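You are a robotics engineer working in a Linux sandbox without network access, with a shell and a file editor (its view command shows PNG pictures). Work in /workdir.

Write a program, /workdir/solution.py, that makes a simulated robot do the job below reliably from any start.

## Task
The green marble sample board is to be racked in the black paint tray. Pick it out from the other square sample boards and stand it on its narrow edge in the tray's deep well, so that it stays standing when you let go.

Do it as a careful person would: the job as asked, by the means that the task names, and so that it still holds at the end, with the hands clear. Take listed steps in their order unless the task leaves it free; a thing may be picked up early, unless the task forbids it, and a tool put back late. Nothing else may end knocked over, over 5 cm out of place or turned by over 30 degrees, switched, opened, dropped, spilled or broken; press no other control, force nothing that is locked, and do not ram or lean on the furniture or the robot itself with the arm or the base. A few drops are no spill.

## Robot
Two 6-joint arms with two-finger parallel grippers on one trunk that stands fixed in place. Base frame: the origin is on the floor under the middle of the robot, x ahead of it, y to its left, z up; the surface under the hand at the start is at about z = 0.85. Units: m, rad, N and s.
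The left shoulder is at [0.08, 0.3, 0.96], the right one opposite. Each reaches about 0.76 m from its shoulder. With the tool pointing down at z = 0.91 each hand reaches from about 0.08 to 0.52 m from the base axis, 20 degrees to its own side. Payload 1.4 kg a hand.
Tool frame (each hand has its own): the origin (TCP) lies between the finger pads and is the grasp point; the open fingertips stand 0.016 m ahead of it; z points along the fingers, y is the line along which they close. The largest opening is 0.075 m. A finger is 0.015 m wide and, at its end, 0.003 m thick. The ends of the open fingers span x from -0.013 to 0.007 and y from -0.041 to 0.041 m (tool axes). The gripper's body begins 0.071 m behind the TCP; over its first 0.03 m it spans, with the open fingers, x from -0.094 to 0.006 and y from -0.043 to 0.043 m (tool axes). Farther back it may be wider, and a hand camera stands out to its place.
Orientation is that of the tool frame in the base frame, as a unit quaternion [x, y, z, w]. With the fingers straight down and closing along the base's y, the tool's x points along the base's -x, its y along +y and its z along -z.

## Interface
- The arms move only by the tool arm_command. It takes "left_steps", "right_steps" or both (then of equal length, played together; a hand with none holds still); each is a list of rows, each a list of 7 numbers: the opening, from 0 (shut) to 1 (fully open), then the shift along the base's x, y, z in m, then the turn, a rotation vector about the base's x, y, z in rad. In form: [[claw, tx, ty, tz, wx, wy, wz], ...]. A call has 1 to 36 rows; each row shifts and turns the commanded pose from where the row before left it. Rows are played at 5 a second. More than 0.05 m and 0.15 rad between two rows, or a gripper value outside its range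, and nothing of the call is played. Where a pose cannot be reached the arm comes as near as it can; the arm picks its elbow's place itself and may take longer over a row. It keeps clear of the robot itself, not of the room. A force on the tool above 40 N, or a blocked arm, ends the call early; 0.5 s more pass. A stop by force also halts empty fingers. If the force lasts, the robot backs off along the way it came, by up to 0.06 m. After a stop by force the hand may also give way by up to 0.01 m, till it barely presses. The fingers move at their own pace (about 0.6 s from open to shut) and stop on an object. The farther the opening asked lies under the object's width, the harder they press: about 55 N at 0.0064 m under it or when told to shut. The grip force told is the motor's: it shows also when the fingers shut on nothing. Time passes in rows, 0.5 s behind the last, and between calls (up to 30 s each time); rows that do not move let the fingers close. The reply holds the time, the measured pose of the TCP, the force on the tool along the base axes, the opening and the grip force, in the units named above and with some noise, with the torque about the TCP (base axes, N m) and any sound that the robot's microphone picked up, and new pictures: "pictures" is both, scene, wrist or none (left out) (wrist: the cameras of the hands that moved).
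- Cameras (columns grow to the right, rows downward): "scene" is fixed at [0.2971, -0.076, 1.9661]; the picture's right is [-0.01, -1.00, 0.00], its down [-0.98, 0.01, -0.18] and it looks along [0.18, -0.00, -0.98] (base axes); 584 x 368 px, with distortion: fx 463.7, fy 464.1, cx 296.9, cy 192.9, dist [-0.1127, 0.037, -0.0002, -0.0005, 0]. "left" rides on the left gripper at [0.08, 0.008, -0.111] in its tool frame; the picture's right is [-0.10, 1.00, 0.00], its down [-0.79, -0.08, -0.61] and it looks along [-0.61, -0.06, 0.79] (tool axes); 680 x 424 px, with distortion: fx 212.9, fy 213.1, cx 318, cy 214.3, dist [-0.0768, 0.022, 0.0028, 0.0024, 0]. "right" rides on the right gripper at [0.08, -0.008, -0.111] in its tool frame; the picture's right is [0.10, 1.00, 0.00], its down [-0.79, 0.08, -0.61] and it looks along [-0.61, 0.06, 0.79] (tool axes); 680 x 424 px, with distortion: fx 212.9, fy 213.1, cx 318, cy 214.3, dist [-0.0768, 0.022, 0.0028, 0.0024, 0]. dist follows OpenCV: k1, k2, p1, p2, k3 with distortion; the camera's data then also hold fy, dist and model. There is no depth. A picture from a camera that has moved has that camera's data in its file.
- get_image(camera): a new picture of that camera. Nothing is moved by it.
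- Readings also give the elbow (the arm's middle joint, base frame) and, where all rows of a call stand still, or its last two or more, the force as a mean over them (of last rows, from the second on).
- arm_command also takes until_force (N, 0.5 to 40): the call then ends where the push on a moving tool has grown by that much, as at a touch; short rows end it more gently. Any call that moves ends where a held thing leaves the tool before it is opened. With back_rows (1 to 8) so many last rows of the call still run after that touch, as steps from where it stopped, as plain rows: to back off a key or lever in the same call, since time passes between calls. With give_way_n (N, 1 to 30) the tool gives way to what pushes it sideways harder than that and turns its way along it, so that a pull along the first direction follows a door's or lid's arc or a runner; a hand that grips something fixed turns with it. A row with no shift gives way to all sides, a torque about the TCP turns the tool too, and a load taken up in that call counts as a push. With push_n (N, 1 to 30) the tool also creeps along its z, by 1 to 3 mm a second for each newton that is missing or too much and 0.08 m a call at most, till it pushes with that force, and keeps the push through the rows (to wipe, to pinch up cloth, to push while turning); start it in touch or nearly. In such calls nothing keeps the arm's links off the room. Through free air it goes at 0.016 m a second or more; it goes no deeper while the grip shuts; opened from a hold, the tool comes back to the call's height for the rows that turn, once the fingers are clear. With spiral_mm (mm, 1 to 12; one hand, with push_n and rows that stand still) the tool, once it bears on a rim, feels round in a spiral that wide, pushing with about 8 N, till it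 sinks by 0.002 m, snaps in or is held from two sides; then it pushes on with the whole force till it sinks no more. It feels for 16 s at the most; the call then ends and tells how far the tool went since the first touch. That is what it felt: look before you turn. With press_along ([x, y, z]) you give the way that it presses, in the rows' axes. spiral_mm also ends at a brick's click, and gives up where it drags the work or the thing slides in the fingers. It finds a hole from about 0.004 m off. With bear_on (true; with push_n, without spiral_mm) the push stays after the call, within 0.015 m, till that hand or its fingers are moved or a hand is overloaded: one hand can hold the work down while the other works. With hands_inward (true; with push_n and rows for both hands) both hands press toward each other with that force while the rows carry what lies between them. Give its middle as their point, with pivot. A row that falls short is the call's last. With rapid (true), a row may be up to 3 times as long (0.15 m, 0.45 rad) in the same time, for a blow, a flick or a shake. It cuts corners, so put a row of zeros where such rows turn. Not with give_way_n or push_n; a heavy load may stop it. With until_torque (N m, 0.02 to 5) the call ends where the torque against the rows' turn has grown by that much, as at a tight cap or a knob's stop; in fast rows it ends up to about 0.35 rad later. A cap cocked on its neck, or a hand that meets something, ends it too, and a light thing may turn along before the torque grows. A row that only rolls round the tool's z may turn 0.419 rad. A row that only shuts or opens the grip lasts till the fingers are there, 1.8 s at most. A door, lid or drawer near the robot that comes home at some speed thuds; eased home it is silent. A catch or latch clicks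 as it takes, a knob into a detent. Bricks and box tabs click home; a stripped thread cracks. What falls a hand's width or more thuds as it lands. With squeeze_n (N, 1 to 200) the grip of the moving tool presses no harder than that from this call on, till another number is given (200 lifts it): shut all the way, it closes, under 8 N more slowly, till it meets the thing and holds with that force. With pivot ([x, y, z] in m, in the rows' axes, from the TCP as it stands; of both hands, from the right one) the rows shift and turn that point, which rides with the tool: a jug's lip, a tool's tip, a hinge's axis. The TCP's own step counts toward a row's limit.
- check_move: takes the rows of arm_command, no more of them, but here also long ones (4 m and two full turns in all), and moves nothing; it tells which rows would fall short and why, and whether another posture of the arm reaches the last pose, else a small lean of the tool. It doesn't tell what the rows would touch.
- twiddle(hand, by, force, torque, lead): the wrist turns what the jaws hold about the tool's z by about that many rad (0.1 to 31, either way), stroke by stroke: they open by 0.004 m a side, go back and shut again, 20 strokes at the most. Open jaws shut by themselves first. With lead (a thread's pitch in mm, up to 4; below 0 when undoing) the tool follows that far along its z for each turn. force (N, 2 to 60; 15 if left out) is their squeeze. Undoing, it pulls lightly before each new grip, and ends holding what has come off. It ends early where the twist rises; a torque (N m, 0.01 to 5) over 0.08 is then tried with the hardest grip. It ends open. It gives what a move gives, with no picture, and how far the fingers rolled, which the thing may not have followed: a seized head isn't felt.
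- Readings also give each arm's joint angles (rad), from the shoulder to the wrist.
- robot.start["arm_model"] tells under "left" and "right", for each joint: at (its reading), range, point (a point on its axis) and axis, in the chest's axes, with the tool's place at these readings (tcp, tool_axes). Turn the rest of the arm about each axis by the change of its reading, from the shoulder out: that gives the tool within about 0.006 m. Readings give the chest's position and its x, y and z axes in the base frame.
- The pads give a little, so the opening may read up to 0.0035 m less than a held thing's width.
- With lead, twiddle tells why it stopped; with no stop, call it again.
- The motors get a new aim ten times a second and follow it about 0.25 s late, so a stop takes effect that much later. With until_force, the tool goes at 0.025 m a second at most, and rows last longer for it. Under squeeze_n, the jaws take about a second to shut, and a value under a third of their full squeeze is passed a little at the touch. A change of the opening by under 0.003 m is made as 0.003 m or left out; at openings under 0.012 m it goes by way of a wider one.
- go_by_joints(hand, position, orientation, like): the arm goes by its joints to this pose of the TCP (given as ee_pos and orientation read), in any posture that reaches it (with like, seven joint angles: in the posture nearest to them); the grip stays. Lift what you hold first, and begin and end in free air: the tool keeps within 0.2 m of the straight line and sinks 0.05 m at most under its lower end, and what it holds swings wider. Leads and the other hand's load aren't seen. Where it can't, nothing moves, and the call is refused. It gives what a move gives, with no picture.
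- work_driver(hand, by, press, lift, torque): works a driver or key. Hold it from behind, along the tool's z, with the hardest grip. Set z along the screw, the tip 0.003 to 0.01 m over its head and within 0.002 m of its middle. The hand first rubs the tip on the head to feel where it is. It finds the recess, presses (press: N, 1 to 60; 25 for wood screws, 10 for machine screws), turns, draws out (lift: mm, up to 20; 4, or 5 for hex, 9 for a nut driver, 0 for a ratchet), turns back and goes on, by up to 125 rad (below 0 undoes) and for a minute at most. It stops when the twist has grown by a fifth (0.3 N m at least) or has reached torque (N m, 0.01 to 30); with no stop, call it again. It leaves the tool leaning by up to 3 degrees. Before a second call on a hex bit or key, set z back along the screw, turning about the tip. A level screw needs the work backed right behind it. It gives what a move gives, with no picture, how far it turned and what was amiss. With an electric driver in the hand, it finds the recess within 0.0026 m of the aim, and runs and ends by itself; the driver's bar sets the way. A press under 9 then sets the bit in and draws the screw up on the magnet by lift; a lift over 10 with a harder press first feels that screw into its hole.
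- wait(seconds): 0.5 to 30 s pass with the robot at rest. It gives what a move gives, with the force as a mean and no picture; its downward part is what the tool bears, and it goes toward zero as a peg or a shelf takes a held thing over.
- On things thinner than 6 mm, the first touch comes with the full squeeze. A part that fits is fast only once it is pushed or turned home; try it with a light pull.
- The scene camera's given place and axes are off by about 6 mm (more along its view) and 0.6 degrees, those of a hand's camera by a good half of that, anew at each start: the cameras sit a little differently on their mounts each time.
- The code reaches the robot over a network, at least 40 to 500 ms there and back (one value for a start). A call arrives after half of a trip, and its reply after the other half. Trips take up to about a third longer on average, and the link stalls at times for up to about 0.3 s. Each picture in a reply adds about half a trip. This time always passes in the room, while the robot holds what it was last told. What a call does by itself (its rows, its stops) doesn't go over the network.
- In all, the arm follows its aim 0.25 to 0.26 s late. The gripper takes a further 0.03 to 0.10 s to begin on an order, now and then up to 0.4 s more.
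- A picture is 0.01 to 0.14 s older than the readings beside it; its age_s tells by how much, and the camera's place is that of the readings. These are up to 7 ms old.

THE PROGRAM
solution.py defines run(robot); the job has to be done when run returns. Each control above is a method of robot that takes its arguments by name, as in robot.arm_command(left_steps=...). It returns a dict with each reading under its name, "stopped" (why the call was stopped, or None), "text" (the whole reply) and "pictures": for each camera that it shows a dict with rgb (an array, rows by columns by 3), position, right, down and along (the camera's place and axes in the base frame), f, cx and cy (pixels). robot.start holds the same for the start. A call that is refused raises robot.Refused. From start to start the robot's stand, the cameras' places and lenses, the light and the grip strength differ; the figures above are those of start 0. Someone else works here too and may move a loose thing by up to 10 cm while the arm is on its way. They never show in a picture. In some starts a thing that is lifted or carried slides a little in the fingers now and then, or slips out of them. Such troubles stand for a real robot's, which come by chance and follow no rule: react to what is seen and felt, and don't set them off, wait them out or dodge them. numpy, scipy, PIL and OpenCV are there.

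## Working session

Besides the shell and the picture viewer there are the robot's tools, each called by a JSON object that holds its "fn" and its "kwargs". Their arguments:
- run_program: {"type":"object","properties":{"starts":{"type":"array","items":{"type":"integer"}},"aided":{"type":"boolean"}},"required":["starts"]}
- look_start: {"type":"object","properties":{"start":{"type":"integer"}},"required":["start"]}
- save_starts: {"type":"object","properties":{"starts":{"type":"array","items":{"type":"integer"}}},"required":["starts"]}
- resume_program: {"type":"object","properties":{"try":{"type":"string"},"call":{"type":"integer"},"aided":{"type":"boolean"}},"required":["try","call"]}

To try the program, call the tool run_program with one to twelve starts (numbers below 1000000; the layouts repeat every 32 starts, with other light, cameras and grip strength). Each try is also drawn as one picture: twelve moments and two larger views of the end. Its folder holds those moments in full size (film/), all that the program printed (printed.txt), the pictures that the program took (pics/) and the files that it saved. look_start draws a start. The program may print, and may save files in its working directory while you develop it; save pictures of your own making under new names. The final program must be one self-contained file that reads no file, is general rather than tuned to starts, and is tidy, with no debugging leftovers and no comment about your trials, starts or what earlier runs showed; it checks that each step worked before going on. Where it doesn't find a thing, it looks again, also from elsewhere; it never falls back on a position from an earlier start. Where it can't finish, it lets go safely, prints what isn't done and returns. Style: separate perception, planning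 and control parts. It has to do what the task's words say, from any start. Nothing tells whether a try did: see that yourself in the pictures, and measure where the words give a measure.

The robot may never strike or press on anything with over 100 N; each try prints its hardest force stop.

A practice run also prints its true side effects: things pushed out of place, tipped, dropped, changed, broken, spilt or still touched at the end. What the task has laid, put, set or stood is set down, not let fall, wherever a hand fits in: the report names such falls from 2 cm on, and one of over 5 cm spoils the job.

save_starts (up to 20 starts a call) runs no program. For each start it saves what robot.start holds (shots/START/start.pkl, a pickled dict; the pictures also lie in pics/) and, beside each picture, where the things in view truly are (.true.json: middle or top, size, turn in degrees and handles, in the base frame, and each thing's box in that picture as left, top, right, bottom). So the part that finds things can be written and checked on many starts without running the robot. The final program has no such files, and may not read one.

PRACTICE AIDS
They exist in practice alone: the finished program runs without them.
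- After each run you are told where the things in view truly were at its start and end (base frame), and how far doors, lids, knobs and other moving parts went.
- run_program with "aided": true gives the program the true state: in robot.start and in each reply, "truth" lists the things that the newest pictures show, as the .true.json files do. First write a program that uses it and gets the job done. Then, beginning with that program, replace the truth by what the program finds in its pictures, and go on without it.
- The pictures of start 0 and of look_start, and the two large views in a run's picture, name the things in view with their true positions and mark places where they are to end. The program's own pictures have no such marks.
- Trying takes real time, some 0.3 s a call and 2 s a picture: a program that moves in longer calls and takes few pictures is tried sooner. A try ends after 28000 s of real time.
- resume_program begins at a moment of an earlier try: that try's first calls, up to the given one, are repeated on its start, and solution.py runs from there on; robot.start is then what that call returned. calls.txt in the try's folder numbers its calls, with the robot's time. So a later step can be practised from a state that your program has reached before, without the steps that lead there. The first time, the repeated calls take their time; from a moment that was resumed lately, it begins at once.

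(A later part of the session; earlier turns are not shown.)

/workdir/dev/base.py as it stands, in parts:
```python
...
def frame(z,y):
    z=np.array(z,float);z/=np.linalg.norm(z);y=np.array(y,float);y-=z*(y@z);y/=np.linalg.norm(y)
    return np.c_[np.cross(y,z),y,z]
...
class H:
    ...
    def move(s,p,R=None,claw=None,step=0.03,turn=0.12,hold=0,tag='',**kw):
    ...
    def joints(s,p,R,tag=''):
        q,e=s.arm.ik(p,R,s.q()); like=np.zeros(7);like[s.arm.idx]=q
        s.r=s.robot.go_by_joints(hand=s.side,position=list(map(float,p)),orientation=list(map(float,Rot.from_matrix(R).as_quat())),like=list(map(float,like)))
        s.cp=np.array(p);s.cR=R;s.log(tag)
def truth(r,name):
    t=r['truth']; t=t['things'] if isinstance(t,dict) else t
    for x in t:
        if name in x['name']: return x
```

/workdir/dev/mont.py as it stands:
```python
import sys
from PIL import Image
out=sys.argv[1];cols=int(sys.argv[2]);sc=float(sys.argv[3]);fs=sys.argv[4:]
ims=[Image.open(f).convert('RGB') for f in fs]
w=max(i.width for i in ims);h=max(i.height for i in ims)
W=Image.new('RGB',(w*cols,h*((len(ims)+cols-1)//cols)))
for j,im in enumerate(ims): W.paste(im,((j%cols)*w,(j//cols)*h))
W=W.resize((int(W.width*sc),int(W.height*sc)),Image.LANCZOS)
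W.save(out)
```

View /workdir/runs/006_start1/film.png

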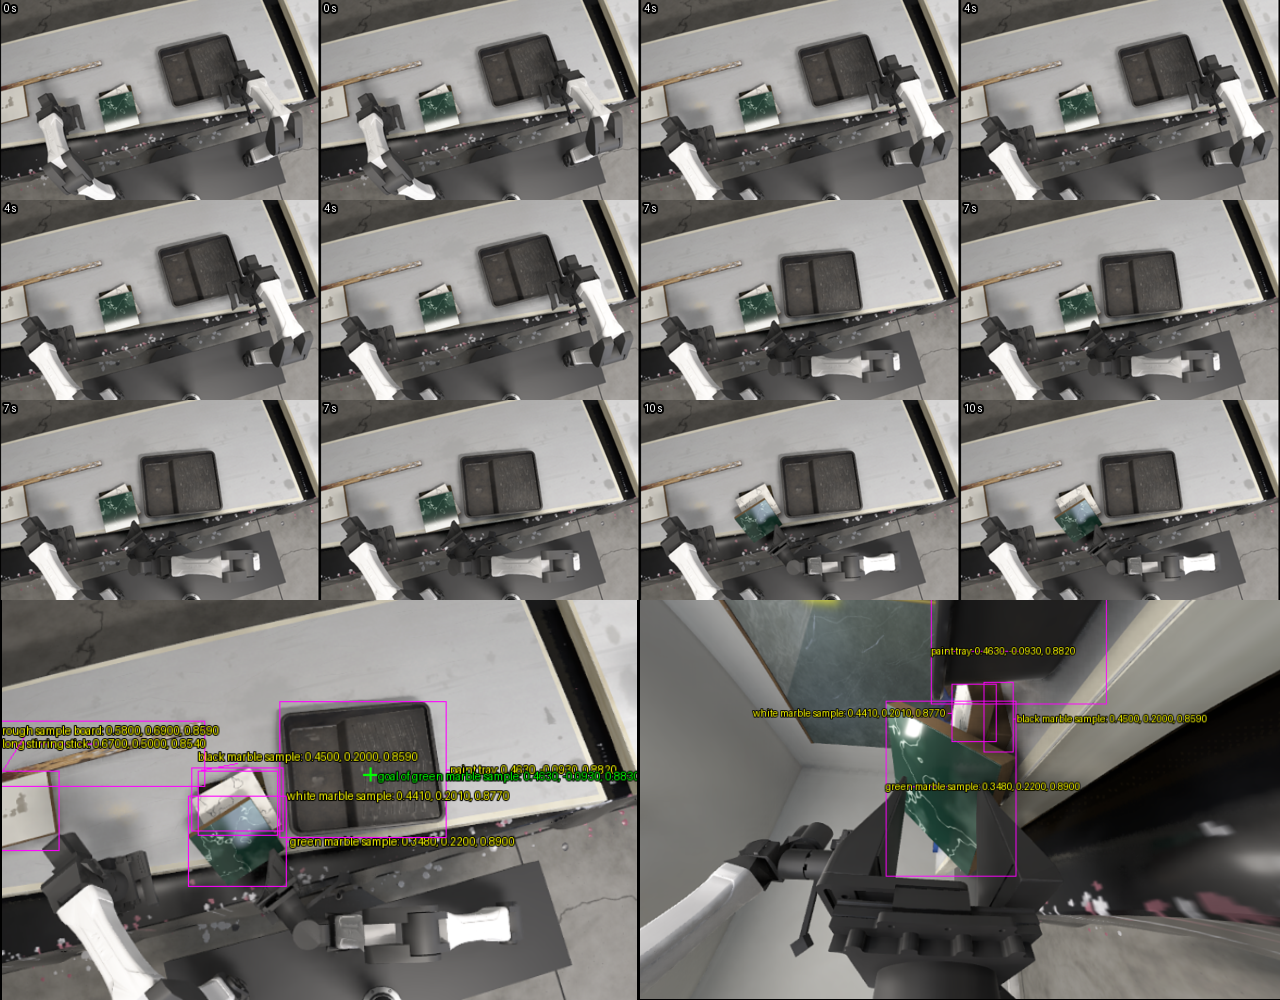

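```bash
cd /workdir && cat dev/base.py > solution.py && cat >> solution.py <<'EOF'
import sys
def run(robot):
    sys.stdout=open('log.txt','w')
    g=np.array(truth(robot.start,'green')['centre'])
    R=H(robot,'right');L=H(robot,'left')
    R.move(R.cp+[-0.02,0,0.10],tag='up')
    L.move(L.cp+[-0.02,0,0.10],tag='Lup')
    L.move(np.array([0.28,0.42,0.99]),tag='Lside')
    ps=np.radians(12);d=np.array([np.cos(ps),np.sin(ps),0])
    grasp=g+[-0.075+0.015,-0.045,0]
    Rg=frame(d,[0,0,-1])
    d2=d*np.cos(0.4)+np.array([0,0,-np.sin(0.4)])
    R.joints(grasp-0.05*d+[0,0,0.09],frame(d2,[0,0,-1]),tag='look')
    R.move(grasp-0.05*d+[0,0,0.05],Rg,claw=0.7,tag='look2')
    for dx in (0,0.05,0.1,0.15):
        r=robot.check_move(right_steps=[[0.7,dx,0,0,0,0,0]]+[[0.7,0,0,-0.01,0,0,0]]*9)
        print(dx,r['text'], list(r.keys()))
    R.move(grasp-0.05*d+[0,0,-0.006],Rg,claw=0.7,tag='pre',pictures='both')
    print(R.r['text'].split('chest axes')[1], list(R.r.keys()))
    sys.stdout.flush()
EOF
```

```text
(no output)
```

{"fn": "run_program", "kwargs": {"starts": [5], "aided": true}}

```text
start 5: the program ran to its end; ended at 9 s after 10 calls; force stops 0; side effects: none; picture: runs/007_start5/film.png
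truly, at the start (base frame, m): green marble sample middle [0.41, 0.1, 0.895], turned -90.0 degrees; paint tray middle [0.5, -0.3, 0.882], turned -90.0 degrees; white marble sample middle [0.44, 0.1, 0.877], turned -75.0 degrees; black marble sample middle [0.45, 0.1, 0.859], turned -90.0 degrees; long stirring stick middle [0.67, 0.4, 0.854], turned -90.0 degrees; rough sample board middle [0.58, 0.59, 0.859], turned -90.0 degrees
truly, at the end (base frame, m): green marble sample middle [0.41, 0.1, 0.895], turned -90.0 degrees; paint tray middle [0.5, -0.365, 0.882], turned -90.0 degrees; white marble sample middle [0.44, 0.1, 0.877], turned -75.0 degrees; black marble sample middle [0.45, 0.1, 0.859], turned -90.0 degrees; rough sample board middle [0.58, 0.59, 0.859], turned -90.0 degrees; long stirring stick middle [0.67, 0.4, 0.854], turned -90.0 degrees
```

```bash
cd /workdir && ls runs/007_start5 runs/007_start5/*/ | head -30 | tr '\n' ' '; find runs/007_start5 -name log.txt | xargs cat | cut -c1-700; python3 dev/mont.py pics/a.png 2 1 runs/006_start1/pics/005_right.png runs/006_start1/pics/006_right.png runs/007_start5/pics/0{0,1}*[1-9]_right.png runs/007_start5/pics/0*_scene.png 2>&1 | tail -1; ls runs/007_start5/pics
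```

```text
runs/007_start5: calls.txt film film.png log.txt pics printed.txt solution.py  runs/007_start5/film/: 00_0s.png 01_0s.png 02_6s.png 03_6s.png 04_6s.png 05_6s.png 06_9s.png 07_9s.png 08_9s.png 09_9s.png 10_9s.png 11_9s.png  runs/007_start5/pics/: 000_left.json 000_left.png 000_right.json 000_right.png 000_scene.json 000_scene.png up t 1.4 p [ 0.2829 -0.298   0.9823] dp [-0.4  2.  -2.3] dR [-0.   0.6  0.2] F [-1.7, -0.5, -1.8] T [-0.02, -0.04, 0.03] w 0.075 0.0 None
Lup t 2.8 p [0.3795 0.2966 0.9813] dp [ 0.6 -1.6 -3.7] dR [ 0.   0.9 -0.1] F [0.0, 0.2, -3.1] T [0.01, -0.06, -0.06] w 0.075 0.1 None
Lside t 4.7 p [0.2804 0.4225 0.9901] dp [0.4 2.5 0.1] dR [0.2 0.5 0.1] F [2.9, 1.2, 0.5] T [0.07, 0.02, 0.04] w 0.075 0.0 None
look t 6.3 p [0.3013 0.0458 0.9878] dp [0.2074 1.1956 2.8   ] dR [0.7 0.2 0.1] F [-0.4, 3.8, 0.5] T [-0.01, 0.07, -0.01] w 0.075 0.1 None
look2 t 7.8 p [0.3022 0.0459 0.9473] dp [1.1074 1.2956 2.3   ] dR [0.2 0.3 0.2] F [0.2, 0.4, 2.4] T [-0.06, 0.07, 0.06] w 0.053 0.1 None
0 right hand would fall short: row 6, 7, 8, 9, 10 (row 6: the arm would meet the robot's body; short by 0.01 m and 0.0 rad; no clear posture reaches the last pose from here; it does with the tool turned by [-0.052, 0.262, 0.0] rad about the base axes) ['stopped', 'text', 'right hand would fall short', 'truth', 'pictures']
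0.05 right hand would fall short: row 6, 7, 8, 9, 10 (row 6: the arm would meet the robot's body; short by 0.01 m and 0.0 rad; no clear posture reaches the last pose from here; it does with the tool turned by [-0.035, 0.175, -0.192] rad about the base axes) ['stopped', 'text', 'right hand would fall short', 'truth', 'pictures']
0.1 right hand would fall short: row 7, 8, 9, 10 (row 7: the arm would meet the robot's body; short by 0.006 m and 0.0 rad; no clear posture reaches the last pose from here; it does with the tool turned by [-0.035, 0.175, -0.192] rad about the base axes) ['stopped', 'text', 'right hand would fall short', 'truth', 'pictures']
0.15 every row is in reach ['stopped', 'text', 'every row is in reach', 'truth', 'pictures']
pre t 9.2 p [0.3018 0.0429 0.9007] dp [ 0.7074 -1.7044 11.7   ] dR [-2.3  0.7  0.1] F [-0.3, -0.9, 3.4] T [-0.33, 0.11, 0.01] w 0.053 0.0 None
: [[1.0, 0.0, 0.0], [0.0, 1.0, 0.0], [0.0, 0.0, 1.0]] ['stopped', 'text', 'time', 'left_ee_pos', 'left_orientation', 'left_wrist_force', 'left_wrist_torque', 'left_gripper_width', 'left_grip_force', 'left_joint angles', 'left_elbow', 'right_ee_pos', 'right_orientation', 'right_wrist_force', 'right_wrist_torque', 'right_gripper_width', 'right_grip_force', 'right_joint angles', 'right_elbow', 'right hand out of reach, approached as far as the arm can', "right joints allow a turn about the tool's z of", 'chest position', 'chest axes', 'truth', 'pictures']
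FileNotFoundError: [Errno 2] No such file or directory: 'runs/007_start5/pics/00*[1-9]_right.png'
000_left.json
000_left.png
000_right.json
000_right.png
000_scene.json
000_scene.png
011_right.json
011_right.png
011_scene.json
011_scene.png
```

```bash
cd /workdir && cat > dev/vis.py <<'EOF'
import numpy as np, json, cv2
from PIL import Image
from scipy.spatial.transform import Rotation as Rot
def load(path):
    d=json.load(open(path.replace('.png','.json'))); d['rgb']=np.array(Image.open(path).convert('RGB')); return d
def proj(d,P):
    R=np.array([d['right'],d['down'],d['along']]);K=np.array([[d['f'],0,d['cx']],[0,d['fy'],d['cy']],[0,0,1]])
    X=(np.array(P,float)-d['position'])@R.T
    return cv2.projectPoints(X,np.zeros(3),np.zeros(3),K,np.array(d['dist'],float))[0][:,0]
def boxlines(c,size,R):
    s=np.array(size)/2;out=[]
    for a in range(3):
        b,e=(a+1)%3,(a+2)%3
        for i in (-1,1):
            for j in (-1,1):
                P=np.zeros((20,3));P[:,a]=np.linspace(-s[a],s[a],20);P[:,b]=i*s[b];P[:,e]=j*s[e]
                out.append(P@R.T+c)
    return out
def draw(im,d,lines,col,sc=1):
    for L in lines:
        cv2.polylines(im,[np.round(((proj(d,L)+0.5)*sc-0.5)*16).astype(np.int32)],False,col,1,cv2.LINE_AA,4)
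EOF
python3 - <<'EOF'
import sys;sys.path.insert(0,'dev')
from vis import *
ims=[]
for f,g in [('runs/006_start1/pics/005_right.png',[0.41,0.2,0.895]),('runs/006_start1/pics/006_right.png',[0.41,0.2,0.895]),('runs/006_start8/pics/006_right.png',[0.41,0.2,0.895]),('runs/006_start9/pics/006_right.png',[0.46,0.25,0.895]),('runs/006_start9/pics/007_right.png',[0.46,0.25,0.895]),('runs/006_start9/pics/008_right.png',[0.46,0.25,0.895])]:
    d=load(f);im=d['rgb'].copy()
    draw(im,d,boxlines(np.array(g),[.15,.15,.018],np.eye(3)),(255,0,0))
    ims.append(im[:300,150:550])
Image.fromarray(np.vstack([np.hstack(ims[:3]),np.hstack(ims[3:])])).save('pics/a.png')
EOF
```

```text
(no output)
```

View /workdir/pics/a.png

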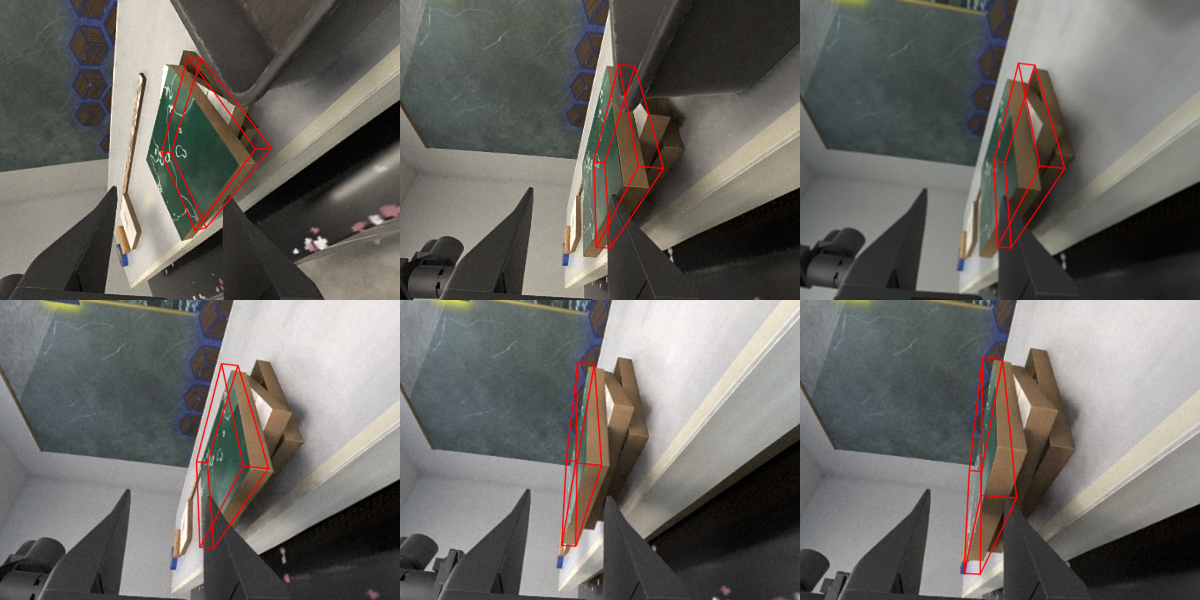

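```bash
cd /workdir && python3 - <<'EOF'
import sys;sys.path.insert(0,'dev')
from vis import *
# rectify tray at floor and rim height from a few scene pictures; print colours
ims=[]
for s,tr in [(10,(0.55,-0.25)),(11,(0.55,-0.3)),(2,(0.55,-0.15))]:
    d=load(f'shots/{s}/pics/000_scene.png')
    xs=np.arange(0.18,-0.18,-0.001);ys=np.arange(0.21,-0.21,-0.001)
    X,Y=np.meshgrid(xs,ys,indexing='ij')
    P=np.stack([X+tr[0],Y+tr[1],X*0+0.915],-1).reshape(-1,3)
    uv=proj(d,P).reshape(*X.shape,2).astype(np.float32)
    im=cv2.remap(d['rgb'],uv[...,0],uv[...,1],cv2.INTER_CUBIC)
    ims.append((255*(im/255)**0.6).astype(np.uint8))
a=np.hstack(ims)
d=load('runs/006_start10/pics/'+sorted(f for f in __import__('os').listdir('runs/006_start10/pics') if f.endswith('right.png'))[-1])
b=(255*(d['rgb'][:240,50:470]/255)**0.6).astype(np.uint8);b=cv2.resize(b,None,fx=3,fy=3,interpolation=cv2.INTER_CUBIC)
Image.fromarray(np.vstack([a,b])).save('pics/a.png')
EOF
```

```text
(no output)
```

View /workdir/pics/a.png

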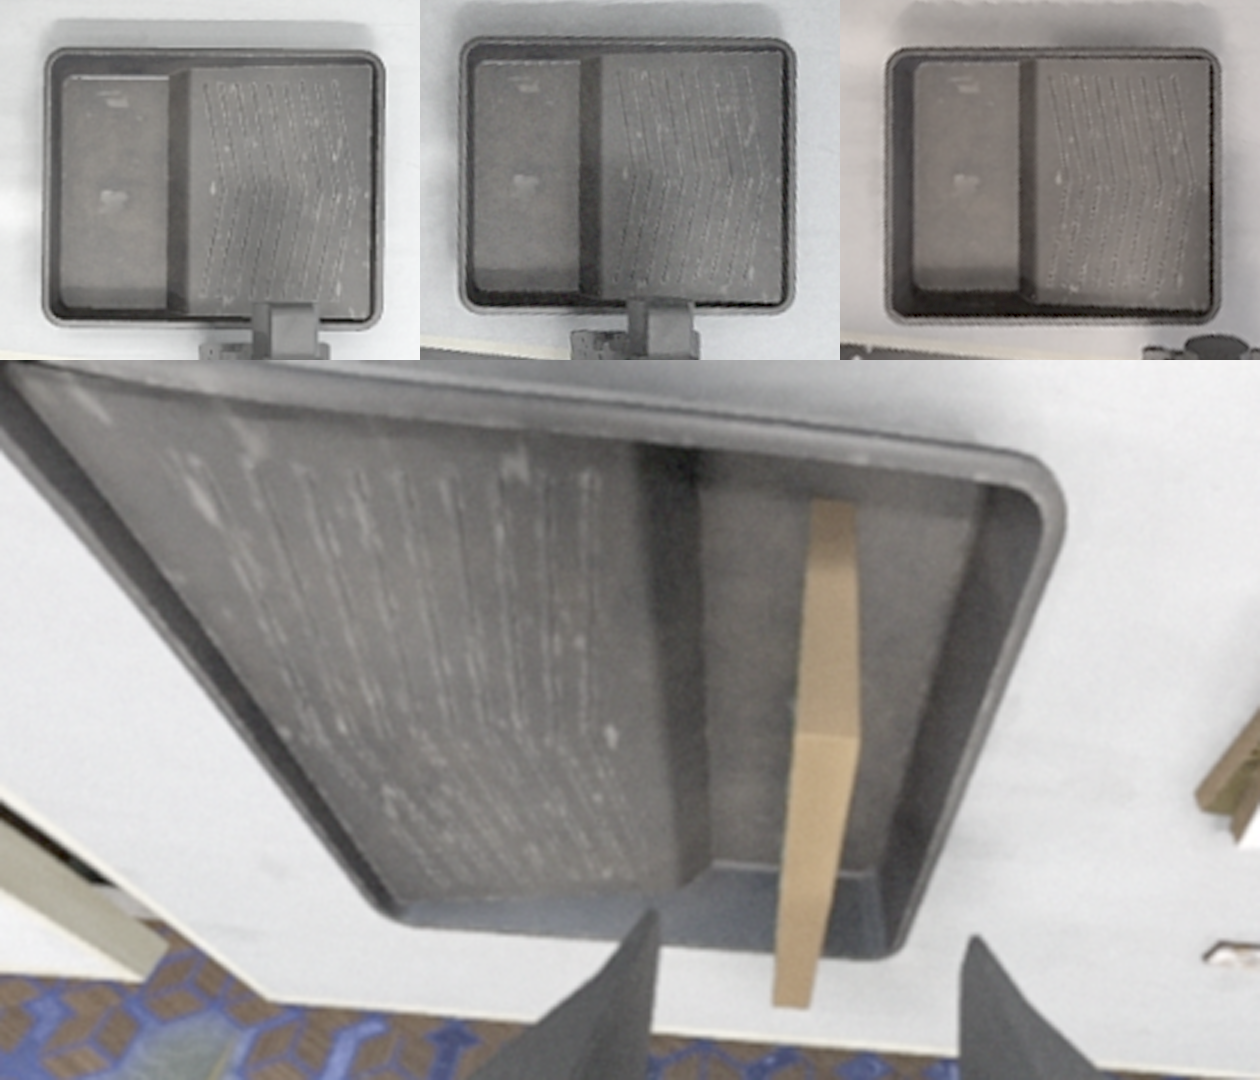

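```bash
cd /workdir && cat dev/base.py > solution.py && cat >> solution.py <<'EOF'
import sys
def run(robot):
    sys.stdout=open('log.txt','w')
    R=H(robot,'right');L=H(robot,'left')
    R.move(R.cp+[-0.02,0,0.10],tag='up')
    L.move(L.cp+[-0.02,0,0.10],tag='Lup')
    a=np.radians(15)
    L.joints(np.array([0.60,0.32,1.0]),frame([np.cos(a),0,-np.sin(a)],[0,0,1]),tag='over')
    L.move(np.array([0.60,0.32,0.94]),tag='dn')
    R.joints(np.array([0.46,0.17,1.0]),frame([0.2,0.6,-0.6],[0,1,-0.0]+np.array([-1.2,-0.6,0])),tag='obs')
    for z in (0.92,0.91,0.90,0.89,0.88,0.87,0.86):
        L.move(np.array([0.60,0.32,z]),tag='dn')
    robot.get_image(camera='right');robot.get_image(camera='left');robot.get_image(camera='scene')
    for c in (0.6,0.3,0):
        L.move(L.cp,claw=c,hold=2,tag='close')
    L.move(np.array([0.60,0.32,1.0]),tag='up',claw=1)
    L.move(np.array([0.55,0.32,1.15]),frame([1,0,0],[0,1,0]),tag='up',pictures='scene')
    sys.stdout.flush()
EOF
```

```text
(no output)
```

{"fn": "run_program", "kwargs": {"starts": [0], "aided": true}}

```text
start 0: the program crashed; ended at 6 s after 5 calls; force stops 0; side effects: none; picture: runs/008_start0/film.png
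truly, at the start (base frame, m): green marble sample middle [0.51, 0.1, 0.895], turned -90.0 degrees; paint tray middle [0.6, -0.3, 0.882], turned -90.0 degrees; white marble sample middle [0.54, 0.1, 0.877], turned -75.0 degrees; black marble sample middle [0.55, 0.1, 0.859], turned -90.0 degrees; long stirring stick middle [0.77, 0.4, 0.854], turned -90.0 degrees; rough sample board middle [0.68, 0.59, 0.859], turned -90.0 degrees
truly, at the end (base frame, m): green marble sample middle [0.51, 0.1, 0.895], turned -90.0 degrees; paint tray middle [0.6, -0.3, 0.882], turned -90.0 degrees; long stirring stick middle [0.77, 0.4, 0.854], turned -90.0 degrees; white marble sample middle [0.54, 0.1, 0.877], turned -75.0 degrees; black marble sample middle [0.55, 0.1, 0.859], turned -90.0 degrees; rough sample board middle [0.68, 0.59, 0.859], turned -90.0 degrees
Traceback (most recent call last):
  File "solution.py", line 71, in run
    R.joints(np.array([0.46,0.17,1.0]),frame([0.2,0.6,-0.6],[0,1,-0.0]+np.array([-1.2,-0.6,0])),tag='obs')
    ~~~~~~~~^^^^^^^^^^^^^^^^^^^^^^^^^^^^^^^^^^^^^^^^^^^^^^^^^^^^^^^^^^^^^^^^^^^^^^^^^^^^^^^^^^^^^^^^^^^^^^
  File "solution.py", line 56, in joints
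    s.r=s.robot.go_by_joints(hand=s.side,position=list(map(float,p)),orientation=list(map(float,Rot.from_matrix(R).as_quat())),like=list(map(float,like)))
        ~~~~~~~~~~~~~~~~~~~~^^^^^^^^^^^^^^^^^^^^^^^^^^^^^^^^^^^^^^^^^^^^^^^^^^^^^^^^^^^^^^^^^^^^^^^^^^^^^^^^^^^^^^^^^^^^^^^^^^^^^^^^^^^^^^^^^^^^^^^^^^^^^^
Refused: it found no way there; nothing moved
```

```bash
cd /workdir && cat dev/base.py > solution.py && cat >> solution.py <<'EOF'
import sys
def run(robot):
    sys.stdout=open('log.txt','w')
    L=H(robot,'left')
    L.move(L.cp+[-0.02,0,0.10],tag='Lup')
    for deg in (15,45):
        a=np.radians(deg)
        Rt=frame([np.cos(a),0,-np.sin(a)],[0,0,1])
        if deg==15: L.joints(np.array([0.60,0.32,1.0]),Rt,tag='over')
        L.move(np.array([0.60,0.32,0.94]),Rt,tag='dn')
        for z in (0.92,0.90,0.88,0.86):
            L.move(np.array([0.60,0.32,z]),tag='dn')
        robot.get_image(camera='left')
        L.move(np.array([0.60,0.32,1.0]),tag='up',claw=1)
    sys.stdout.flush()
EOF
```

```text
(no output)
```

{"fn": "run_program", "kwargs": {"starts": [0]}}

```text
start 0: the program ran to its end; ended at 16 s after 16 calls; force stops 0; side effects: none; picture: runs/009_start0/film.png
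truly, at the start (base frame, m): green marble sample middle [0.51, 0.1, 0.895], turned -90.0 degrees; paint tray middle [0.6, -0.3, 0.882], turned -90.0 degrees; white marble sample middle [0.54, 0.1, 0.877], turned -75.0 degrees; black marble sample middle [0.55, 0.1, 0.859], turned -90.0 degrees; long stirring stick middle [0.77, 0.4, 0.854], turned -90.0 degrees; rough sample board middle [0.68, 0.59, 0.859], turned -90.0 degrees
truly, at the end (base frame, m): green marble sample middle [0.51, 0.1, 0.895], turned -90.0 degrees; paint tray middle [0.6, -0.3, 0.882], turned -90.0 degrees; long stirring stick middle [0.77, 0.4, 0.854], turned -90.0 degrees; white marble sample middle [0.54, 0.1, 0.877], turned -75.0 degrees; black marble sample middle [0.55, 0.1, 0.859], turned -90.0 degrees; rough sample board middle [0.68, 0.59, 0.859], turned -90.0 degrees
```

```bash
cd /workdir && cut -c1-130 runs/009_start0/log.txt; python3 dev/mont.py pics/a.png 2 0.9 $(ls runs/009_start0/pics/*left.png | tail -2)
```

```text
Lup t 1.4 p [0.3764 0.2968 0.9817] dp [-1.1 -0.7 -5. ] dR [-0.1  1.  -0.2] F [1.5, 0.2, -2.6] T [-0.04, -0.03, -0.05] w 0.0749 0.0
over t 2.9 p [0.6021 0.322  0.9957] dp [ 2.1  2.  -4.3] dR [-0.3  0.5  0.2] F [3.5, -0.2, 0.4] T [-0.09, 0.13, 0.05] w 0.0749 0.1 
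dn t 4.1 p [0.6013 0.3197 0.9458] dp [ 1.3 -0.3  5.8] dR [-0.4 -0.5 -0.1] F [0.6, 0.7, 2.0] T [-0.04, 0.11, -0.06] w 0.0749 0.0 No
dn t 4.9 p [0.6012 0.3203 0.9236] dp [1.2 0.3 3.6] dR [-0.3 -0.4  0. ] F [-0.1, -0.2, 2.4] T [-0.05, 0.11, -0.01] w 0.0749 0.0 Non
dn t 5.7 p [0.603  0.3196 0.9117] dp [ 3.  -0.4 11.7] dR [-0.5 -1.8 -0.2] F [0.1, 1.5, 3.8] T [-0.15, 0.31, -0.14] w 0.0749 0.1 No
dn t 6.5 p [0.6059 0.319  0.914 ] dp [ 5.9 -1.  34. ] dR [-1.1 -5.8 -0.1] F [-5.9, 1.6, 8.6] T [-0.38, 0.74, -0.4] w 0.0746 0.1 No
dn t 7.3 p [0.6113 0.3183 0.917 ] dp [11.3 -1.7 57. ] dR [-2.  -9.9 -0.1] F [-6.8, 0.1, 12.5] T [-0.6, 0.88, -0.47] w 0.0742 0.0 N
up t 9.0 p [0.5997 0.3196 0.9899] dp [ -0.3  -0.4 -10.1] dR [-0.5  0.9 -0.1] F [-0.6, 1.1, -5.2] T [-0.03, -0.14, -0.08] w 0.0749 
dn t 10.8 p [0.5986 0.3207 0.9429] dp [-1.4  0.7  2.9] dR [ 0.3 -0.5 -0.1] F [-8.9, -0.1, -1.7] T [0.04, -0.1, 0.05] w 0.0749 0.1 
dn t 11.7 p [0.6013 0.3203 0.9279] dp [1.3 0.3 7.9] dR [ 0.2 -1.  -0.1] F [0.6, -0.1, 2.9] T [0.03, 0.09, -0.02] w 0.0749 0.0 None
dn t 12.5 p [0.6008 0.3205 0.906 ] dp [0.8 0.5 6. ] dR [ 0.2 -0.4 -0.1] F [0.9, -0.4, 1.8] T [0.04, 0.09, 0.01] w 0.0749 0.1 None
dn t 13.3 p [0.6044 0.32   0.8991] dp [ 4.4  0.  19.1] dR [ 0.2 -2.  -0. ] F [1.4, -0.9, 3.7] T [-0.04, 0.29, -0.06] w 0.0749 0.0 
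dn t 14.1 p [0.6076 0.3191 0.8982] dp [ 7.6 -0.9 38.2] dR [ 0.5 -3.7  0.3] F [-1.8, 1.2, 5.8] T [-0.1, 0.28, -0.08] w 0.0749 0.0 N
up t 15.9 p [0.5983 0.3202 0.9894] dp [ -1.7   0.2 -10.6] dR [ 0.4  0.8 -0.1] F [0.2, -0.5, -4.0] T [0.06, -0.11, 0.03] w 0.0749 0
```

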